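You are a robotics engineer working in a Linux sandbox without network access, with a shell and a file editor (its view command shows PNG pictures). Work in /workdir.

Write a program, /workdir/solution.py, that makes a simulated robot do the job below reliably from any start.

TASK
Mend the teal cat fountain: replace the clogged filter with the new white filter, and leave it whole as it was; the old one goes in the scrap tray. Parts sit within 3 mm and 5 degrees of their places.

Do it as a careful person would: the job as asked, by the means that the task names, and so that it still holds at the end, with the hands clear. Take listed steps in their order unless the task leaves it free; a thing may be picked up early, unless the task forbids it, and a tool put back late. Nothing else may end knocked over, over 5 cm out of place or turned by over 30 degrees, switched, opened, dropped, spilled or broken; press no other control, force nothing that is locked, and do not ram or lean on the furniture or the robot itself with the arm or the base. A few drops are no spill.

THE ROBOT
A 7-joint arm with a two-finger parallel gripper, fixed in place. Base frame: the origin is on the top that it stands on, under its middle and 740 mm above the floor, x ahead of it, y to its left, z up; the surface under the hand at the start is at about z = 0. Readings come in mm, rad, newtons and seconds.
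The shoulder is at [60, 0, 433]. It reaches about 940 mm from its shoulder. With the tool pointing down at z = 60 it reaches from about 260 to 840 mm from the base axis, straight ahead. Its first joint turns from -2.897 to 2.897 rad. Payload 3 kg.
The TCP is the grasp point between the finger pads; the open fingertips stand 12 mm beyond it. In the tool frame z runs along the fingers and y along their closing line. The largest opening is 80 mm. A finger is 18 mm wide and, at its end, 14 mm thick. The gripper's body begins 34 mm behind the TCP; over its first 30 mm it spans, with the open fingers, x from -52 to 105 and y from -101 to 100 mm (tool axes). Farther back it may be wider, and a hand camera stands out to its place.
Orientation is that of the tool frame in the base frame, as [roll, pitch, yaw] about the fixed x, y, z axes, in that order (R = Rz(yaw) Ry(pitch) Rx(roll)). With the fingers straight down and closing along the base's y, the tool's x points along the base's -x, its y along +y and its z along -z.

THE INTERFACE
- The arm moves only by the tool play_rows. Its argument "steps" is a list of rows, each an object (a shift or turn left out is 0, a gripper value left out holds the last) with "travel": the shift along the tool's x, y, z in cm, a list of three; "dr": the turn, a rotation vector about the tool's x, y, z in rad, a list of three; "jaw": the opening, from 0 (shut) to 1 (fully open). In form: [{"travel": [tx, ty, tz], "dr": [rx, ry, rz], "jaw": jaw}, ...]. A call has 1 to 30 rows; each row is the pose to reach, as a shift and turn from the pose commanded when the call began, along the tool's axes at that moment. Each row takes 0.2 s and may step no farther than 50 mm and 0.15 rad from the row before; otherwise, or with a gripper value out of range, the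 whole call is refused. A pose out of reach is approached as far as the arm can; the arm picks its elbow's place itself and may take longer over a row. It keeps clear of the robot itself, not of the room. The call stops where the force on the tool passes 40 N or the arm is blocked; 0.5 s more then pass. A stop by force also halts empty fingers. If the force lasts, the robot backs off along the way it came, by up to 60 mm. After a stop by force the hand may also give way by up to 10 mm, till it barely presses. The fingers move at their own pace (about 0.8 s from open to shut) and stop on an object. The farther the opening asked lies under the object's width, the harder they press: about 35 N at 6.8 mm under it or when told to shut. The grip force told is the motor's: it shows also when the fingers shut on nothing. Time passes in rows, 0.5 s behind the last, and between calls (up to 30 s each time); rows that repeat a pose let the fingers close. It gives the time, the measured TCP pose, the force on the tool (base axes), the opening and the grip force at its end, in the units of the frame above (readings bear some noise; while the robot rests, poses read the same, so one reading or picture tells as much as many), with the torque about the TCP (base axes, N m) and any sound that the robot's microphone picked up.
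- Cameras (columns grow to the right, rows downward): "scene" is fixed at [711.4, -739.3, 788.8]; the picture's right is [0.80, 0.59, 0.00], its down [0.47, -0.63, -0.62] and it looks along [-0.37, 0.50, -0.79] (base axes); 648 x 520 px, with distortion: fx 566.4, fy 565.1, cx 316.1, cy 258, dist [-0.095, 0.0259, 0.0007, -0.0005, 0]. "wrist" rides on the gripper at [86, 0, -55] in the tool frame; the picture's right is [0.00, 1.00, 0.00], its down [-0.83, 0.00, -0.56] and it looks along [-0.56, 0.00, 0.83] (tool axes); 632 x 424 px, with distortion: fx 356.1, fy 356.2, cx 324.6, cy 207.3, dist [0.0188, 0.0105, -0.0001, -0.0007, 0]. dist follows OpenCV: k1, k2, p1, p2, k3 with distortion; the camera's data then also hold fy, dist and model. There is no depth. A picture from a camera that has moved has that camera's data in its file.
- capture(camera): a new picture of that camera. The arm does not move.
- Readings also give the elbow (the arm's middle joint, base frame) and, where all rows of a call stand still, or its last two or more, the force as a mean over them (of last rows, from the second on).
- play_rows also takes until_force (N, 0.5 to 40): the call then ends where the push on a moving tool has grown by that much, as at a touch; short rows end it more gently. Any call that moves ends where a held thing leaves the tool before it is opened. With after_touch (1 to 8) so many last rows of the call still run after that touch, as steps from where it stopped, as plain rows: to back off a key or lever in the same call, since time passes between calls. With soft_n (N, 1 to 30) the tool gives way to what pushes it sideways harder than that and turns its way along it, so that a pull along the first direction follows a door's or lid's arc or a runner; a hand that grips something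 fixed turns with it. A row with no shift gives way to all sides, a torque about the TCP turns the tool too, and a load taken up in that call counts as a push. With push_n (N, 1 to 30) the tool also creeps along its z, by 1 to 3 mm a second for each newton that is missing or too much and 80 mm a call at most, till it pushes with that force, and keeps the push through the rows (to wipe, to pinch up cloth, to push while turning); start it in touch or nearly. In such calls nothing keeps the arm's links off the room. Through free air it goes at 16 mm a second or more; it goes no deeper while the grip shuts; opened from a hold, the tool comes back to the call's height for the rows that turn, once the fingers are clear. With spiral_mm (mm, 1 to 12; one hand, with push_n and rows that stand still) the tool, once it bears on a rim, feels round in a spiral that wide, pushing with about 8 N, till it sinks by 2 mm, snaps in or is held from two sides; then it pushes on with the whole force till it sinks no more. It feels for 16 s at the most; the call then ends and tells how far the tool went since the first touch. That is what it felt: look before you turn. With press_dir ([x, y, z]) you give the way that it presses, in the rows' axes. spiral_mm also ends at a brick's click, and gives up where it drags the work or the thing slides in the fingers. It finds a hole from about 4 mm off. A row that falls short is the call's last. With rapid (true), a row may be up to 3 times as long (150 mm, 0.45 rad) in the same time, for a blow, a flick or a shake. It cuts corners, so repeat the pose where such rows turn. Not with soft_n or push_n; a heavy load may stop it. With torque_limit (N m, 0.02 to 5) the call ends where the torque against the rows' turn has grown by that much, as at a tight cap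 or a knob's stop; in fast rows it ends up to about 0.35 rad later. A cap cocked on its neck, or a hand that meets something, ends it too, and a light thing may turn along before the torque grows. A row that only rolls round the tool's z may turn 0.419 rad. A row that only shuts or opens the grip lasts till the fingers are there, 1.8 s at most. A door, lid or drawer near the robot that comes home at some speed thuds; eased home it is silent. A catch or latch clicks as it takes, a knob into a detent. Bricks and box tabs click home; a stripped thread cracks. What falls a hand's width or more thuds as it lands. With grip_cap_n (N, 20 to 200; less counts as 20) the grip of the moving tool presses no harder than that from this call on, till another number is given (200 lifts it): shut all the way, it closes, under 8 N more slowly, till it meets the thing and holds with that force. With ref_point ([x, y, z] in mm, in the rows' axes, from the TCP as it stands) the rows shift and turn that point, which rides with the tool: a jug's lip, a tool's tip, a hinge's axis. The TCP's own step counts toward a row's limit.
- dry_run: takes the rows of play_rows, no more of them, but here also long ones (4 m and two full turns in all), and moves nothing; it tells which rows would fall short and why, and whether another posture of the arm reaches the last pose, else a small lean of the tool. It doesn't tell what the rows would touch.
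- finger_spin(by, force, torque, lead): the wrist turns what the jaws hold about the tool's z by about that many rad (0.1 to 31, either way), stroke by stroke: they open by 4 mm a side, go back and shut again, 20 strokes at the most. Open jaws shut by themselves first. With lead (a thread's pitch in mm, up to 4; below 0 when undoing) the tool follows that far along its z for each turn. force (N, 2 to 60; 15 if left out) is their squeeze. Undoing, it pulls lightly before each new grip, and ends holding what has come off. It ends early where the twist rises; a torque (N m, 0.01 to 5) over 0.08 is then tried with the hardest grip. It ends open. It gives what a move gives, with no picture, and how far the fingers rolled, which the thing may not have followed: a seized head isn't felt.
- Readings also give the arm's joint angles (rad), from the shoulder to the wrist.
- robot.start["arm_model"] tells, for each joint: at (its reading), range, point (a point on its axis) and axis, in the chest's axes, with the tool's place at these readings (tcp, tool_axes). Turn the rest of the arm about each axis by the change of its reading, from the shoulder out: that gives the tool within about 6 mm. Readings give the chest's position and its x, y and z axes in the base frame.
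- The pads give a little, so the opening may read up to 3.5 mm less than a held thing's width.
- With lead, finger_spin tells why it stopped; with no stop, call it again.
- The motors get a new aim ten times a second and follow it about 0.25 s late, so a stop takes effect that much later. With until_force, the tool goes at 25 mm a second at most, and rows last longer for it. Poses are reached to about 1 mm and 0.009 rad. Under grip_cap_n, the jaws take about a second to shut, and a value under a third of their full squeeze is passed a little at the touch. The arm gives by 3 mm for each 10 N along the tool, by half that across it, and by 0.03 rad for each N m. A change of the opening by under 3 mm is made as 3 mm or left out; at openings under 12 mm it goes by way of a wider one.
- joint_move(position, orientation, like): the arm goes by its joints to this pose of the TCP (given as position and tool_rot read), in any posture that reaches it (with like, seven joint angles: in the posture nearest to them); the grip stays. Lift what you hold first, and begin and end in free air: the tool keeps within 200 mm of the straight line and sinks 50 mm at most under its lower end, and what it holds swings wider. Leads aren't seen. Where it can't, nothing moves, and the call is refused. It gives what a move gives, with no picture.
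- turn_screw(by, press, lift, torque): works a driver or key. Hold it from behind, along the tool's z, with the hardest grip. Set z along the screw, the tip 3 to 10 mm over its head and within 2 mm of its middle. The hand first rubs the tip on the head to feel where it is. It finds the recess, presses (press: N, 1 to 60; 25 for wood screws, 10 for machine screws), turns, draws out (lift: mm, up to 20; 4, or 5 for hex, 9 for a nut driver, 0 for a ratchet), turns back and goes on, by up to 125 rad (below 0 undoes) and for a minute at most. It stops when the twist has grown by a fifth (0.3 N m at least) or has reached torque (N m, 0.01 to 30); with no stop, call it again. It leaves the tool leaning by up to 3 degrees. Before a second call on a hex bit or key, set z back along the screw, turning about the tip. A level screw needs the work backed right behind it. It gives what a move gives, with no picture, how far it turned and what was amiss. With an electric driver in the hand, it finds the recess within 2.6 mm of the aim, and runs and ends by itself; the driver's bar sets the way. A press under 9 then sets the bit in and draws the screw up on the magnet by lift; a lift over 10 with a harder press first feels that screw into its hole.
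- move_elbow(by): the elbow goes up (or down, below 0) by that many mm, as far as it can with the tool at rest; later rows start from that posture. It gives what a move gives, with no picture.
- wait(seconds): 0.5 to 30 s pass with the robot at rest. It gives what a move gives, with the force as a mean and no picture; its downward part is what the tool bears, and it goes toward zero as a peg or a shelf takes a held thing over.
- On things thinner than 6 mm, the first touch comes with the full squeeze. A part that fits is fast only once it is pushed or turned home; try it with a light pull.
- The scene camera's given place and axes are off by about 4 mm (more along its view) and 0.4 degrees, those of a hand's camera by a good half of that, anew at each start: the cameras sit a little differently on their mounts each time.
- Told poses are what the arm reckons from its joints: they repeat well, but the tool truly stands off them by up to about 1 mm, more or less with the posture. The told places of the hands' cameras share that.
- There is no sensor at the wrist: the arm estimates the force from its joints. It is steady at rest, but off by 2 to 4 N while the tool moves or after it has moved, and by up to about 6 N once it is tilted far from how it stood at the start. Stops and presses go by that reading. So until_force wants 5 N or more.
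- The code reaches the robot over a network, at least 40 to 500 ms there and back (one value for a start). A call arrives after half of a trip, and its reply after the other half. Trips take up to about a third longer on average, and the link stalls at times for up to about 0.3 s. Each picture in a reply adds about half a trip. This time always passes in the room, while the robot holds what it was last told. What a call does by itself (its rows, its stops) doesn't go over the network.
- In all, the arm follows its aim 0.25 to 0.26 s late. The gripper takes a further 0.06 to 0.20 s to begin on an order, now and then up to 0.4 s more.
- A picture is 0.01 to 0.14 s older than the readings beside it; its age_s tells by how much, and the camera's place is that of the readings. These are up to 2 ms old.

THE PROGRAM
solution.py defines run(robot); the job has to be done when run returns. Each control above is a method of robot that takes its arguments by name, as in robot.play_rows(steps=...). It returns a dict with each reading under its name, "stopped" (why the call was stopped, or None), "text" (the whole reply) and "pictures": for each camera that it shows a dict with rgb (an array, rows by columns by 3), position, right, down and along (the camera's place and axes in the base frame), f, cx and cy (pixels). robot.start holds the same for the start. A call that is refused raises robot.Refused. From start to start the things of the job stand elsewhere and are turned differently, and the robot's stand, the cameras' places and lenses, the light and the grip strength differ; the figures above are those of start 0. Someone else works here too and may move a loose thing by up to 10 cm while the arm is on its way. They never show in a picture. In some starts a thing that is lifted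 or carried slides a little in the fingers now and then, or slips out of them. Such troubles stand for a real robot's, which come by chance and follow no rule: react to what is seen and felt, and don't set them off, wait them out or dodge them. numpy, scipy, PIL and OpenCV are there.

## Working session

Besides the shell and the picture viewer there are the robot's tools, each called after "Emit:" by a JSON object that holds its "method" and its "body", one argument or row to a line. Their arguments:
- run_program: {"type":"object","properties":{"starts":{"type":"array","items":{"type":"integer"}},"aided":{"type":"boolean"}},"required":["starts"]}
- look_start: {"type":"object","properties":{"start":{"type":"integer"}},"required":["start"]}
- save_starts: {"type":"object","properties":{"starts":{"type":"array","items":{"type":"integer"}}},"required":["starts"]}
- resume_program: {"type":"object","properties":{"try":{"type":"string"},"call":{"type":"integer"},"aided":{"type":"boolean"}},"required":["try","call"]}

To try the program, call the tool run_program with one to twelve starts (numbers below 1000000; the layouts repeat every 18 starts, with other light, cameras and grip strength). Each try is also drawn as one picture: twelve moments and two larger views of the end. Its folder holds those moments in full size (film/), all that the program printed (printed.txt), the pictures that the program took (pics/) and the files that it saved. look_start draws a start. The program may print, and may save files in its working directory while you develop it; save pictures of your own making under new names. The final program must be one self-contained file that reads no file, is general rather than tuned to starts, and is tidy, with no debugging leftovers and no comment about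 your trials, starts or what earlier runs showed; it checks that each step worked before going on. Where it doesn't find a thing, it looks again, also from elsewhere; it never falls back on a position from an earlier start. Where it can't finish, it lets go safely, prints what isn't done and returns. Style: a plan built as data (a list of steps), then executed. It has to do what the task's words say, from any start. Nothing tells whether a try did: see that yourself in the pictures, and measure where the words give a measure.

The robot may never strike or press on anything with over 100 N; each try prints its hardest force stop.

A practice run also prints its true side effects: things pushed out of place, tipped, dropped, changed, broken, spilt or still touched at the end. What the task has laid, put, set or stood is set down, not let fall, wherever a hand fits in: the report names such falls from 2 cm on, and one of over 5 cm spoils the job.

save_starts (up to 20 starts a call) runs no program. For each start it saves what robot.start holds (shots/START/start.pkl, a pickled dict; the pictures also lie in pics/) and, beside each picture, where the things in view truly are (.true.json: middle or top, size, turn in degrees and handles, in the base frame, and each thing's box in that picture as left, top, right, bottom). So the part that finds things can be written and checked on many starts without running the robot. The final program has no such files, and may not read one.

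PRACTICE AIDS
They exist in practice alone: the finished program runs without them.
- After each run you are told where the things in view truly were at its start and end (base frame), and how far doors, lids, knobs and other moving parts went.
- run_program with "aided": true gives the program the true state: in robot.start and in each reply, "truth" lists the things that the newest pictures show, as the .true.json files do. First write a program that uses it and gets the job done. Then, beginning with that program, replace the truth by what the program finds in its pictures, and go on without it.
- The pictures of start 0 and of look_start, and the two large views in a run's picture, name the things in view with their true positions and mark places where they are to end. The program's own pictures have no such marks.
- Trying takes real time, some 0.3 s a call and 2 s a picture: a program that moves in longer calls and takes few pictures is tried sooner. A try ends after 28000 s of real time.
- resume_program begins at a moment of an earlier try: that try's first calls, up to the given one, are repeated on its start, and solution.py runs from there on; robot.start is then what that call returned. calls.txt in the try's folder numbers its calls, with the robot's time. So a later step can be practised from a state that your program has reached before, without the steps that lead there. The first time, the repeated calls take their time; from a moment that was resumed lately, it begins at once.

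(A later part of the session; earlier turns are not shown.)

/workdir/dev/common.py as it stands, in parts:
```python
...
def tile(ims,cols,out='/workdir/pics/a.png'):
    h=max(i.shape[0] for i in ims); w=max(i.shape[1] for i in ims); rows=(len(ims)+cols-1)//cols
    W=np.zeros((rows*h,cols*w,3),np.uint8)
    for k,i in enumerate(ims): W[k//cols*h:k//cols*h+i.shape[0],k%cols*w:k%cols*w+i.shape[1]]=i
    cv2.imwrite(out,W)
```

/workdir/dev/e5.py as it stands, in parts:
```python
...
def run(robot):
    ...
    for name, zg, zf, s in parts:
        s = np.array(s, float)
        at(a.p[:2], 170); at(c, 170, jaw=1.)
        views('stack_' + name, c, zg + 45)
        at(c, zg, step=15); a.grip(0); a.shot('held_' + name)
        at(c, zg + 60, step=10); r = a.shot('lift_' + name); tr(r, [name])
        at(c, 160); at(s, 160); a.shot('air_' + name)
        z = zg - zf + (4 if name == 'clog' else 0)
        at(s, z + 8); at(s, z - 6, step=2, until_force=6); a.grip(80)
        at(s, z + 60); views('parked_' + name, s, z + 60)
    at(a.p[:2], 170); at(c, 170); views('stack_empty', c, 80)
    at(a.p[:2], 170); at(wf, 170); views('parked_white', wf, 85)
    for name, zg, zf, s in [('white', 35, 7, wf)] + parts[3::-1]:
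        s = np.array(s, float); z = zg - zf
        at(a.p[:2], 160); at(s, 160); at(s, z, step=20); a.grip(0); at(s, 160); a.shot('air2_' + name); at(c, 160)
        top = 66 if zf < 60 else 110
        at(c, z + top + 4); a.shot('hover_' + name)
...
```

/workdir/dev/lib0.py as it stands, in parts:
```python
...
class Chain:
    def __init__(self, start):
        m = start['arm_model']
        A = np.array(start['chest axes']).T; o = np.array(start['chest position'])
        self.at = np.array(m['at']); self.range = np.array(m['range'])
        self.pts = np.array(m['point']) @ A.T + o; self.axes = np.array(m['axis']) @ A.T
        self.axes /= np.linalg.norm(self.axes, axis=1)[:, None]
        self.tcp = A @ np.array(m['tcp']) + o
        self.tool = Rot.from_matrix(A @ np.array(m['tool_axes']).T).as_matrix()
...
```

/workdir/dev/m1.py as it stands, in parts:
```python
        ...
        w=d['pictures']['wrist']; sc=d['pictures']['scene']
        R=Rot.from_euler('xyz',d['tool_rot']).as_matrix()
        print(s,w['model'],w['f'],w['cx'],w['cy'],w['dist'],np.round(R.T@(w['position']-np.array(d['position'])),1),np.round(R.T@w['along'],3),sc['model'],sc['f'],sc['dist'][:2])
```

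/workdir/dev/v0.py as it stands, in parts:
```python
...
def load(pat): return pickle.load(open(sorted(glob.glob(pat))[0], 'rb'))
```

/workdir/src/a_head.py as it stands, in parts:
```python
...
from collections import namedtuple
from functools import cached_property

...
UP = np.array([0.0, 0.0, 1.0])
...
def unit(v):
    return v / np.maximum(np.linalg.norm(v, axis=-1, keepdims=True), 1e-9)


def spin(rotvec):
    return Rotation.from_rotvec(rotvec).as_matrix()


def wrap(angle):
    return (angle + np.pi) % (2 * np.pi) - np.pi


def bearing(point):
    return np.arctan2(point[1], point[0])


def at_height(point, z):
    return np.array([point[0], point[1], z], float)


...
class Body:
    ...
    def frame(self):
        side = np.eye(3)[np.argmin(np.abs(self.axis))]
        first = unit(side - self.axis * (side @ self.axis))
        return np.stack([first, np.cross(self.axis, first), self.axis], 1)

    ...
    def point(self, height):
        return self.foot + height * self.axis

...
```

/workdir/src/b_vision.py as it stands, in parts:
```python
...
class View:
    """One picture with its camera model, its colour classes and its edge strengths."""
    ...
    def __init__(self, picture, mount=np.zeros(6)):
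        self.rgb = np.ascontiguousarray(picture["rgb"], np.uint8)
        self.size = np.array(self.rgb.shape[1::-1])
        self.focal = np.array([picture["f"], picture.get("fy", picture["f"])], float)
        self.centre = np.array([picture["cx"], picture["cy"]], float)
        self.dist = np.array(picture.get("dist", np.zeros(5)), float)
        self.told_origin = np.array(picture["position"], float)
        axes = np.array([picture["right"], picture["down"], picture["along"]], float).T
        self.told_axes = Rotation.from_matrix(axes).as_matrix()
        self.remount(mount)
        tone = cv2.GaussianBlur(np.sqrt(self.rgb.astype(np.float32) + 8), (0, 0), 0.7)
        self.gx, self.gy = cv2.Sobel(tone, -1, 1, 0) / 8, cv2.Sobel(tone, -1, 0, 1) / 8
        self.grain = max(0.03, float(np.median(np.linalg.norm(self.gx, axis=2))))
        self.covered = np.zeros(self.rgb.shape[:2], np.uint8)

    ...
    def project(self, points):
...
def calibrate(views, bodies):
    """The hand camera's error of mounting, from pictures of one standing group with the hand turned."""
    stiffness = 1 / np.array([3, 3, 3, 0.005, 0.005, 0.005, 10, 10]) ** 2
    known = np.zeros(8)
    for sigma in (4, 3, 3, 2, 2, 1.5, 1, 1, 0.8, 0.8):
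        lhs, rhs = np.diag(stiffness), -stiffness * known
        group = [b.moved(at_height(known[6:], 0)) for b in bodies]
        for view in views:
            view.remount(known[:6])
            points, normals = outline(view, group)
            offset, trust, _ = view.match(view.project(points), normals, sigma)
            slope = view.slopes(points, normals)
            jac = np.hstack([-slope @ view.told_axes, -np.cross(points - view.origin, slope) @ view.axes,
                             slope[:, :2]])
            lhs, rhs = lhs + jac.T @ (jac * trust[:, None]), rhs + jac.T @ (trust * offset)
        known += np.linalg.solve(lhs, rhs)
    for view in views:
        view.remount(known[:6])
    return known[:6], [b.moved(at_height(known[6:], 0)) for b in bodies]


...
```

View /workdir/pics/a.png

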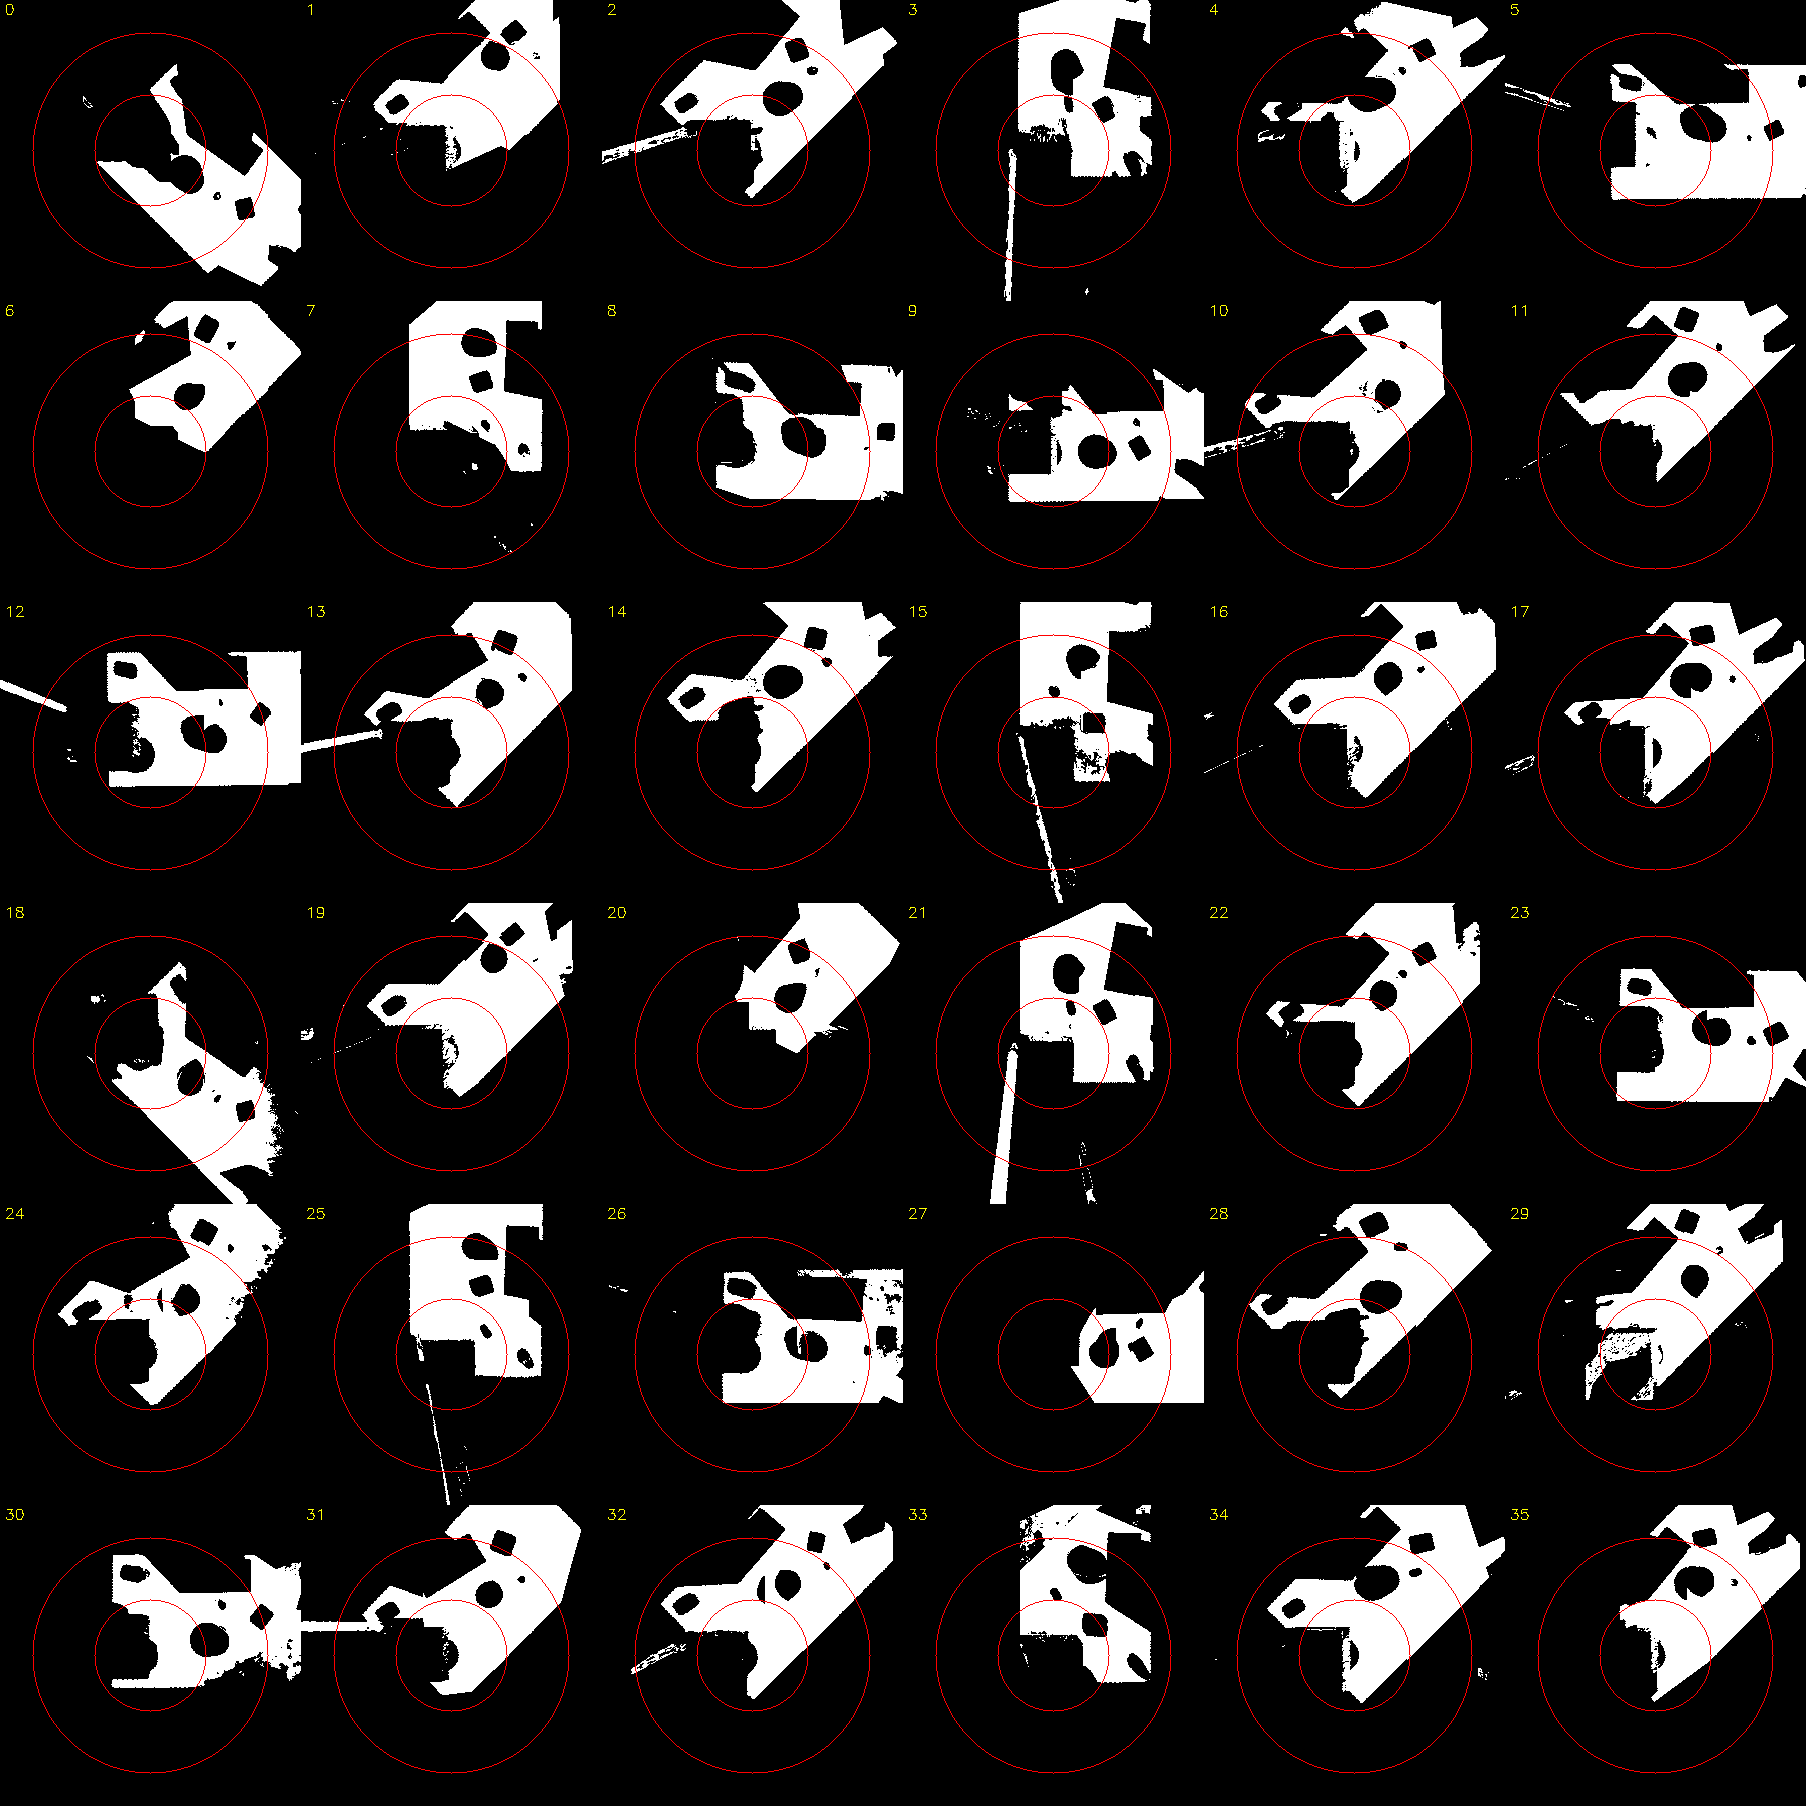

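```bash
cd /workdir && cat > src/c_arm.py <<'E'


# ---------------------------------------------------------------- arm

Pose = namedtuple("Pose", "position axes")
FULL_OPEN = 80.0


def pointing(yaw, lean=0.0):
    """Tool axes with the fingers down and the camera looking along yaw, the fingers leaned that way."""
    c, s = np.cos(yaw), np.sin(yaw)
    return np.array([[-c, -s, 0], [-s, c, 0], [0, 0, -1]]) @ spin([0, -lean, 0])


def heading(axes):
    return np.arctan2(-axes[0, 1], axes[1, 1])


def rotvec(matrix):
    return Rotation.from_matrix(matrix).as_rotvec()


def shifted(pose, by):
    return Pose(pose.position + by, pose.axes)


def backed(pose, by):
    return shifted(pose, -by * pose.axes[:, 2])


def between(start, end, share):
    return Pose(start.position + share * (end.position - start.position),
                spin(share * rotvec(end.axes @ start.axes.T)) @ start.axes)


def eased(length, turn):
    """Shares of a move, one for each row, slow at both ends; the last is repeated."""
    count = int(np.ceil(1.5 * max(length / 42, turn / 0.135, 0.1)))
    shares = np.append(np.arange(1, count + 1) / count, 1)
    return shares ** 2 * (3 - 2 * shares)


def span(start, end):
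    return np.linalg.norm(end.position - start.position), np.linalg.norm(rotvec(end.axes @ start.axes.T))


def line(start, end):
    return [between(start, end, share) for share in eased(*span(start, end))]


def finger_boxes(opening):
    """Boxes round the fingers, as lowest and highest corners in the tool frame."""
    half = opening / 2
    boxes = np.array([[[-9.5, half - 0.5, -9], [9.5, half + 18, 9.5]], [[-11, half + 6, -22], [11, half + 30, -7]],
                      [[-11, half + 11, -40], [11, half + 44, -20]]])
    return np.concatenate([boxes, np.sort(boxes * [1, -1, 1], axis=1)])


HAND_BOXES = np.array([[[-52, -101, -150], [105, 101, -34]], [[-130, -130, -320], [130, 130, -150]]], float)


def corners(box, pose):
    return pose.position + np.array(list(product(*box.T))) @ pose.axes.T


def gap(poses, boxes, points):
    """The least distance between the points and boxes that ride with the tool through the poses."""
    least = np.inf
    for pose in poses:
        local = ((points - pose.position) @ pose.axes).astype(np.float32)[:, None]
        outside = np.maximum(np.maximum(boxes[:, 0] - local, local - boxes[:, 1]), 0)
        least = min(least, np.einsum("pbc,pbc->pb", outside, outside).min(initial=np.inf))
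    return np.sqrt(least)


class Arm:
    """Moves the tool, and keeps count of the commanded pose that the rows start from."""

    FLANGE, WRIST_OFFSET, NEAREST, FARTHEST = 207, 88, 205, 708
    ROLLS = (-3.4, 1.85)

    def __init__(self, robot):
        self.robot, self.reading = robot, robot.start
        chest = np.array(self.reading["chest axes"]).T
        self.shoulder = self.reading["chest position"] + chest @ self.reading["arm_model"]["point"][1]
        self.aim = self.pose

    @property
    def pose(self):
        return Pose(np.array(self.reading["position"], float),
                    Rotation.from_euler("xyz", self.reading["tool_rot"]).as_matrix())

    @property
    def width(self):
        return self.reading["width"]

    def polar(self, point):
        offset = point[:2] - self.shoulder[:2]
        return np.linalg.norm(offset), bearing(offset)

    def roll(self, pose):
        """The last joint's angle at this pose, with the arm in an upright plane."""
        middle = np.mean(self.ROLLS)
        return middle + wrap(self.polar(pose.position)[1] - heading(pose.axes) - middle)

    def stretch(self, pose):
        """The distance from the shoulder to the wrist at this pose."""
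        along = pose.axes[:, 2]
        flange = pose.position - self.FLANGE * along - self.shoulder
        out = at_height(flange, 0)
        return np.linalg.norm(flange - self.WRIST_OFFSET * unit(out - along * (out @ along)))

    def reaches(self, pose):
        return self.NEAREST < self.stretch(pose) < self.FARTHEST and self.ROLLS[0] < self.roll(pose) < self.ROLLS[1]

    def arc(self, start, end):
        """A level move round the shoulder that keeps the last joint within its range."""
        (r0, b0), (r1, b1) = self.polar(start.position), self.polar(end.position)
        twist = b1 - b0 - self.roll(end) + self.roll(start)
        rest = rotvec(end.axes @ (spin(UP * twist) @ start.axes).T)
        poses = []
        for share in eased(np.hypot(r1 - r0, max(r0, r1) * (b1 - b0)), abs(twist) + np.linalg.norm(rest)):
            r, b = r0 + share * (r1 - r0), b0 + share * (b1 - b0)
            position = at_height(self.shoulder + r * np.array([np.cos(b), np.sin(b), 0]), start.position[2])
            poses.append(Pose(position, spin(share * rest) @ spin(UP * share * twist) @ start.axes))
        return poses

    def route(self, goal, height):
        """Up to the height, round to above the goal and down to it."""
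        first, last = (Pose(at_height(pose.position, height), pose.axes) for pose in (self.aim, goal))
        up = line(self.aim, first) if height > self.aim.position[2] + 1 else []
        down = line(last, goal) if height > goal.position[2] + 1 else []
        return up + self.arc(first, last) + down

    def follow(self, poses, opening=None, **options):
        """Plays the poses as rows and tells whether the last was reached."""
        for first in range(0, len(poses), 22):
            batch, start = poses[first:first + 22], self.aim
            rows = [{"travel": ((pose.position - start.position) @ start.axes / 10).tolist(),
                     "dr": rotvec(start.axes.T @ pose.axes).tolist()} for pose in batch]
            if opening is not None:
                rows[0]["jaw"] = float(np.clip(opening / FULL_OPEN, 0, 1))
            self.reading = self.robot.play_rows(steps=rows, **options)
            stop, (missed, turned) = self.reading["stopped"] or "", span(batch[-1], self.pose)
            if "row's line" in stop and "until_force" in options:
                way = unit(batch[-1].position - start.position)
                self.aim = shifted(start, way * ((self.pose.position - start.position) @ way))
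                return False
            if stop or missed > 4 or turned > 0.04:
                self.aim = self.pose
                return False
            self.aim = between(batch[-1], self.pose, 0.2)
        return True

    def feel(self, goal, force=6.0):
        """Goes slowly toward the goal till it touches something."""
        count = int(np.ceil(span(self.aim, goal)[0] / 4.5 + 1e-6))
        self.follow([between(self.aim, goal, (k + 1) / count) for k in range(count)], until_force=force)

    def grip(self, opening):
        self.follow([self.aim] * 2, opening)

    def look(self, camera, mount=np.zeros(6)):
        return View(self.robot.capture(camera=camera)["pictures"][camera], mount)
E
sed -i 's/^from functools import cached_property/from functools import cached_property\nfrom itertools import product/' src/a_head.py
grep -n "^grip\|^ ->" runs/008_start5/printed.txt | sed -n 14,24p | cut -c1-200; sed -n 14,30p runs/008_start5/calls.txt; grep -n "stopped in" runs/008_start5/printed.txt | head -3
```

```text
15: ->[ 470. -190.  160.] t 25.8 p [469.4, -190.4, 160.2] rot [3.142, 0.002, -3.138] F [-2.8, 1.6, -0.7] T [-0.12, -0.13, 0.09] w 30.9 g 39.2 stop None []
16: ->[ 470. -190.   22.] t 27.5 p [470.4, -189.7, 21.9] rot [3.142, 0.002, -3.14] F [-0.5, -0.6, 0.2] T [0.0, -0.04, 0.08] w 30.9 g 39.3 stop None []
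17: ->[ 470. -190.    8.] t 29.2 p [470.0, -189.6, 14.7] rot [3.142, 0.002, -3.138] F [-0.3, 1.0, -0.6] T [-0.02, -0.19, 0.21] w 30.9 g 39.2 stop stopped in row 6: the force on the tool changed by as 
18:grip 80 t 31.0 p [470.0, -189.6, 14.6] rot [3.142, 0.002, -3.14] F [-0.1, 1.0, -0.6] T [-0.02, -0.16, 0.23] w 79.8 g 0.1 stop None []
19: ->[ 470. -190.   74.] t 32.2 p [470.2, -189.7, 73.8] rot [3.142, 0.002, -3.138] F [-2.4, 0.3, -1.2] T [-0.07, -0.3, -0.08] w 79.8 g 0.1 stop None []
20: ->[ 470. -190.   74.] t 33.2 p [470.2, -189.7, 73.7] rot [3.142, 0.002, -3.14] F [-2.5, 0.3, -1.1] T [-0.07, -0.31, -0.08] w 79.8 g 0.1 stop None []
21: ->[ 470. -190.   74.] t 35.8 p [470.0, -190.0, 73.7] rot [3.14, 0.0, 2.138] F [-1.6, -0.3, -1.9] T [0.08, -0.25, 0.04] w 79.8 g 0.0 stop None []
22: ->[ 470. -190.   74.] t 39.7 p [470.3, -189.9, 73.6] rot [3.14, -0.002, -2.145] F [0.0, 0.3, -1.5] T [-0.11, -0.08, 0.01] w 79.8 g 0.0 stop None []
23: ->[ 470. -190.   84.] t 42.2 p [470.1, -189.1, 83.7] rot [3.14, 0.003, -3.14] F [-1.0, 1.9, -0.7] T [-0.17, -0.09, 0.03] w 79.8 g 0.1 stop None []
24: ->[ 420. -190.   84.] t 43.3 p [419.9, -189.9, 84.2] rot [-3.141, 0.003, -3.138] F [-1.9, 0.6, -0.9] T [0.05, -0.27, 0.1] w 79.8 g 0.1 stop None []
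25: ->[ 500. -190.   84.] t 44.8 p [500.5, -189.7, 84.6] rot [3.14, 0.001, -3.138] F [-1.6, 1.2, -0.9] T [-0.15, -0.06, 0.12] w 79.8 g 0.1 stop None []
14 16.5 s play_rows
15 18.1 s play_rows
16 19.7 s play_rows
17 19.7 s capture
18 21.9 s play_rows
19 22.0 s capture
20 23.0 s play_rows
21 25.8 s play_rows
22 25.9 s capture
23 27.5 s play_rows
24 29.2 s play_rows
25 31.0 s play_rows
26 32.2 s play_rows
27 33.2 s play_rows
28 33.4 s capture
29 35.8 s play_rows
30 35.9 s capture
17: ->[ 470. -190.    8.] t 29.2 p [470.0, -189.6, 14.7] rot [3.142, 0.002, -3.138] F [-0.3, 1.0, -0.6] T [-0.02, -0.19, 0.21] w 30.9 g 39.2 stop stopped in row 6: the force on the tool changed by as much as was asked; the commanded pose now lies on the row's line, as far along as the tool got []
43: ->[ 590. -130.   12.] t 76.3 p [590.0, -129.6, 17.8] rot [-3.141, 0.003, -3.138] F [-0.2, 2.0, -1.4] T [-0.2, 0.1, 0.23] w 32.7 g 38.9 stop stopped in row 6: the force on the tool changed by as much as was asked; the commanded pose now lies on the row's line, as far along as the tool got []
69: ->[ 720. -130.   35.] t 124.8 p [720.8, -130.2, 41.8] rot [-3.141, 0.0, -3.14] F [-1.9, -0.8, -1.6] T [0.12, -0.16, 0.26] w 13.2 g 38.6 stop stopped in row 8: the force on the tool changed by as much as was asked; the commanded pose now lies on the row's line, as far along as the tool got []
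```

```bash
cd /workdir && cat > dev/t5.py <<'E'
from common import *
ims=[]
for s in range(36):
    d=pickle.load(open(f'shots/{s}/start.pkl','rb'))
    if s<8: print(d['chest position'],d['arm_model']['point'][:2])
for s in (3,10,12,15,16,21):
    d=pickle.load(open(f'shots/{s}/start.pkl','rb')); v=View(d['pictures']['scene'])
    im=cv2.resize(v.rgb[:,:,::-1],None,fx=1.0,fy=1.0)
    for z,c in ((100,(0,255,0)),(60,(0,0,255))):
        P=np.array([[-230,-165,z],[130,-165,z],[130,165,z],[-230,165,z]],float)
        cv2.polylines(im,[(v.project(P)).astype(np.int32)],True,c,1)
    ims.append(im)
tile(ims,3)
E
PYTHONPATH=$PYTHONPATH:dev python dev/t5.py
```

```text
[-0.0, -0.0, 432.8] [[60.0, 0.0, 0.0], [60.0, 0.0, 0.0]]
[0.0, -0.0, 432.9] [[60.0, 0.0, 0.0], [60.0, 0.0, 0.0]]
[0.1, -0.0, 433.1] [[60.0, 0.0, 0.0], [60.0, 0.0, 0.0]]
[0.1, 0.1, 432.9] [[60.0, 0.0, 0.0], [60.0, 0.0, 0.0]]
[0.1, -0.1, 432.9] [[60.0, 0.0, 0.0], [60.0, 0.0, 0.0]]
[0.1, -0.1, 433.1] [[60.0, 0.0, 0.0], [60.0, 0.0, 0.0]]
[-0.1, -0.1, 433.3] [[60.0, 0.0, 0.0], [60.0, 0.0, 0.0]]
[-0.2, -0.1, 433.1] [[60.0, 0.0, 0.0], [60.0, 0.0, 0.0]]
```

View /workdir/pics/a.png

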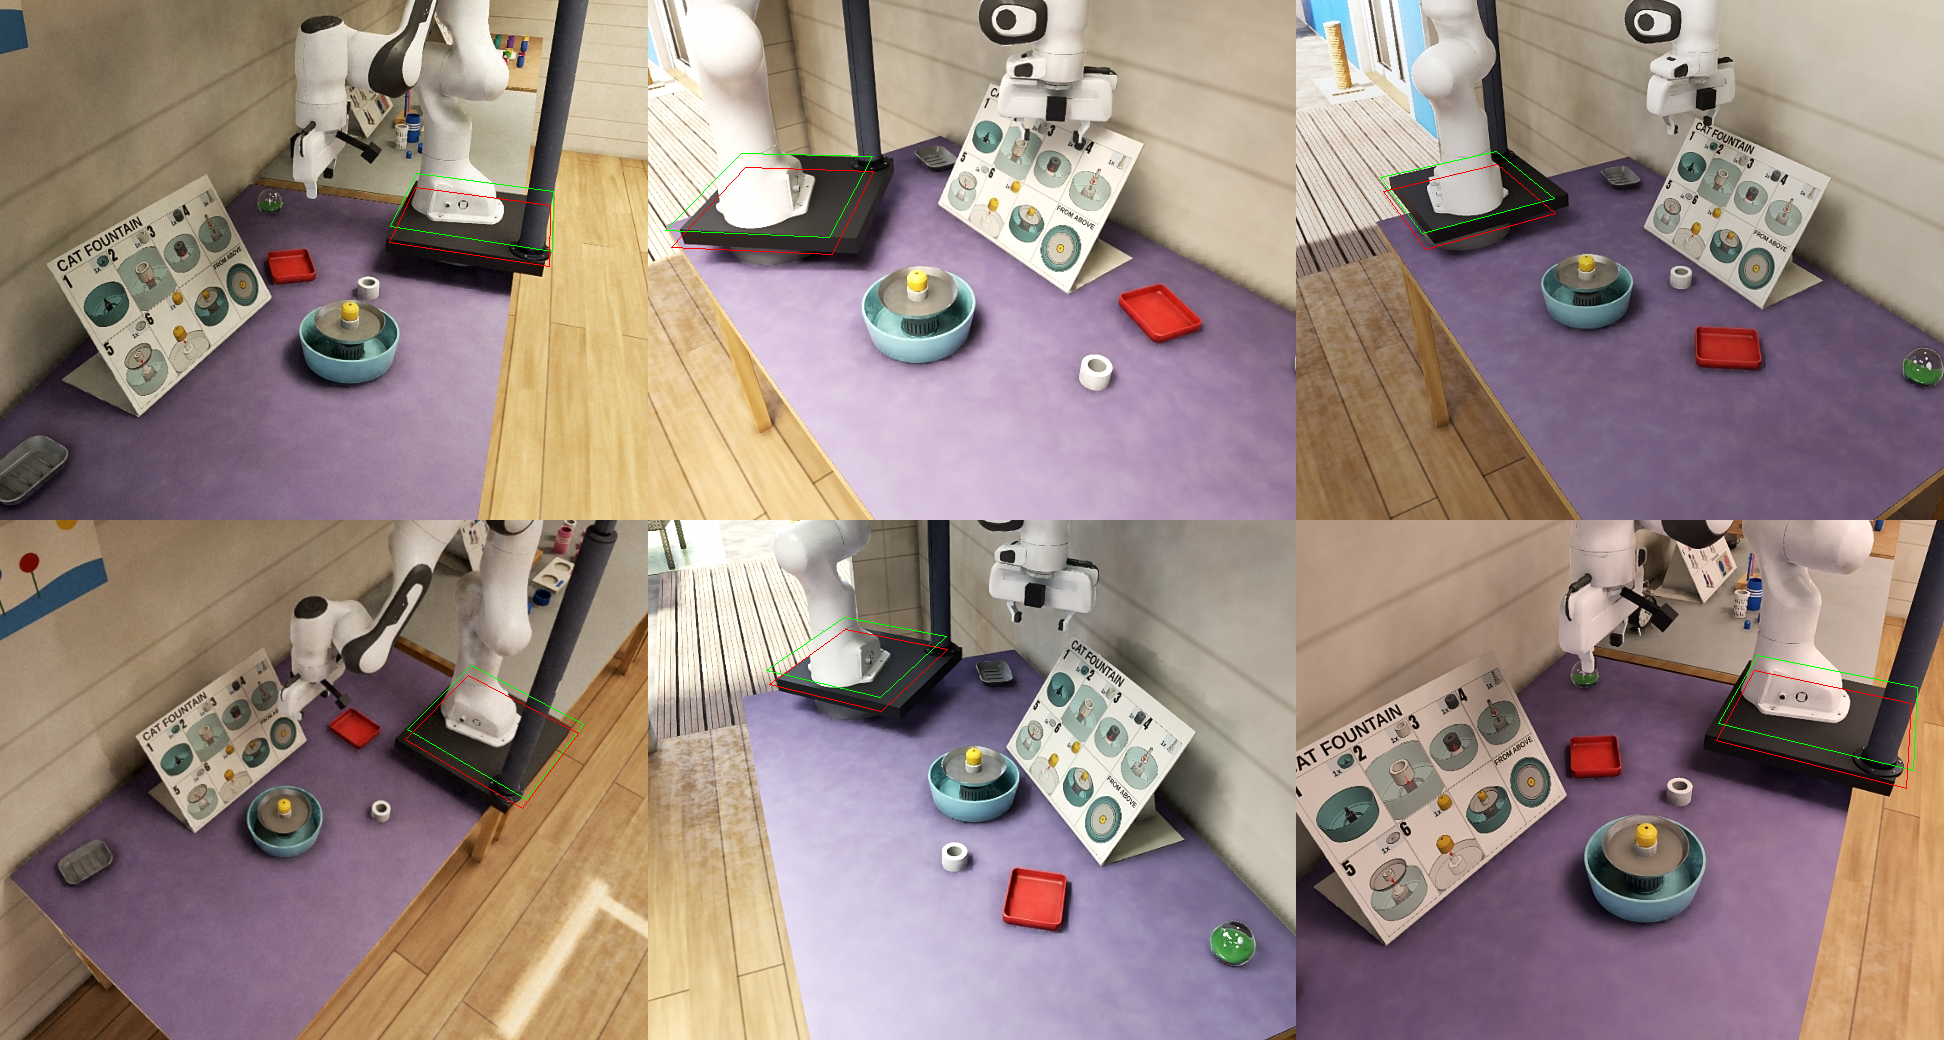

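```bash
cd /workdir && cat > dev/t5.py <<'E'
from common import *
def V(s): return View(pickle.load(open(f'shots/{s}/start.pkl','rb'))['pictures']['scene'])
for obs in ([(10,212,237),(16,249,190),(3,388,247),(21,409,222),(12,272,192)],[(10,34,233),(16,129,163),(12,133,238)],[(10,244,160),(16,314,128),(3,541,265),(21,590,262)]):
    vs=[(V(s),np.array([u,v])) for s,u,v in obs]
    r=least_squares(lambda p:np.concatenate([v.project(p)-uv for v,uv in vs]),[100,100,100.]); print(r.x,r.fun)
E
PYTHONPATH=$PYTHONPATH:dev python dev/t5.py
```

```text
[128.21 217.95  89.99] [-1.57  5.22  4.06 -4.6  -1.87 -5.74  5.77  0.02  5.43  4.97]
[ 111.32 -148.16   73.87] [-0.28  3.73  1.2  -5.11  0.23  0.36]
[-194.63  222.87   99.3 ] [ 1.24  3.46 -1.23 -2.36 -5.83 -3.31  5.06  2.58]
```

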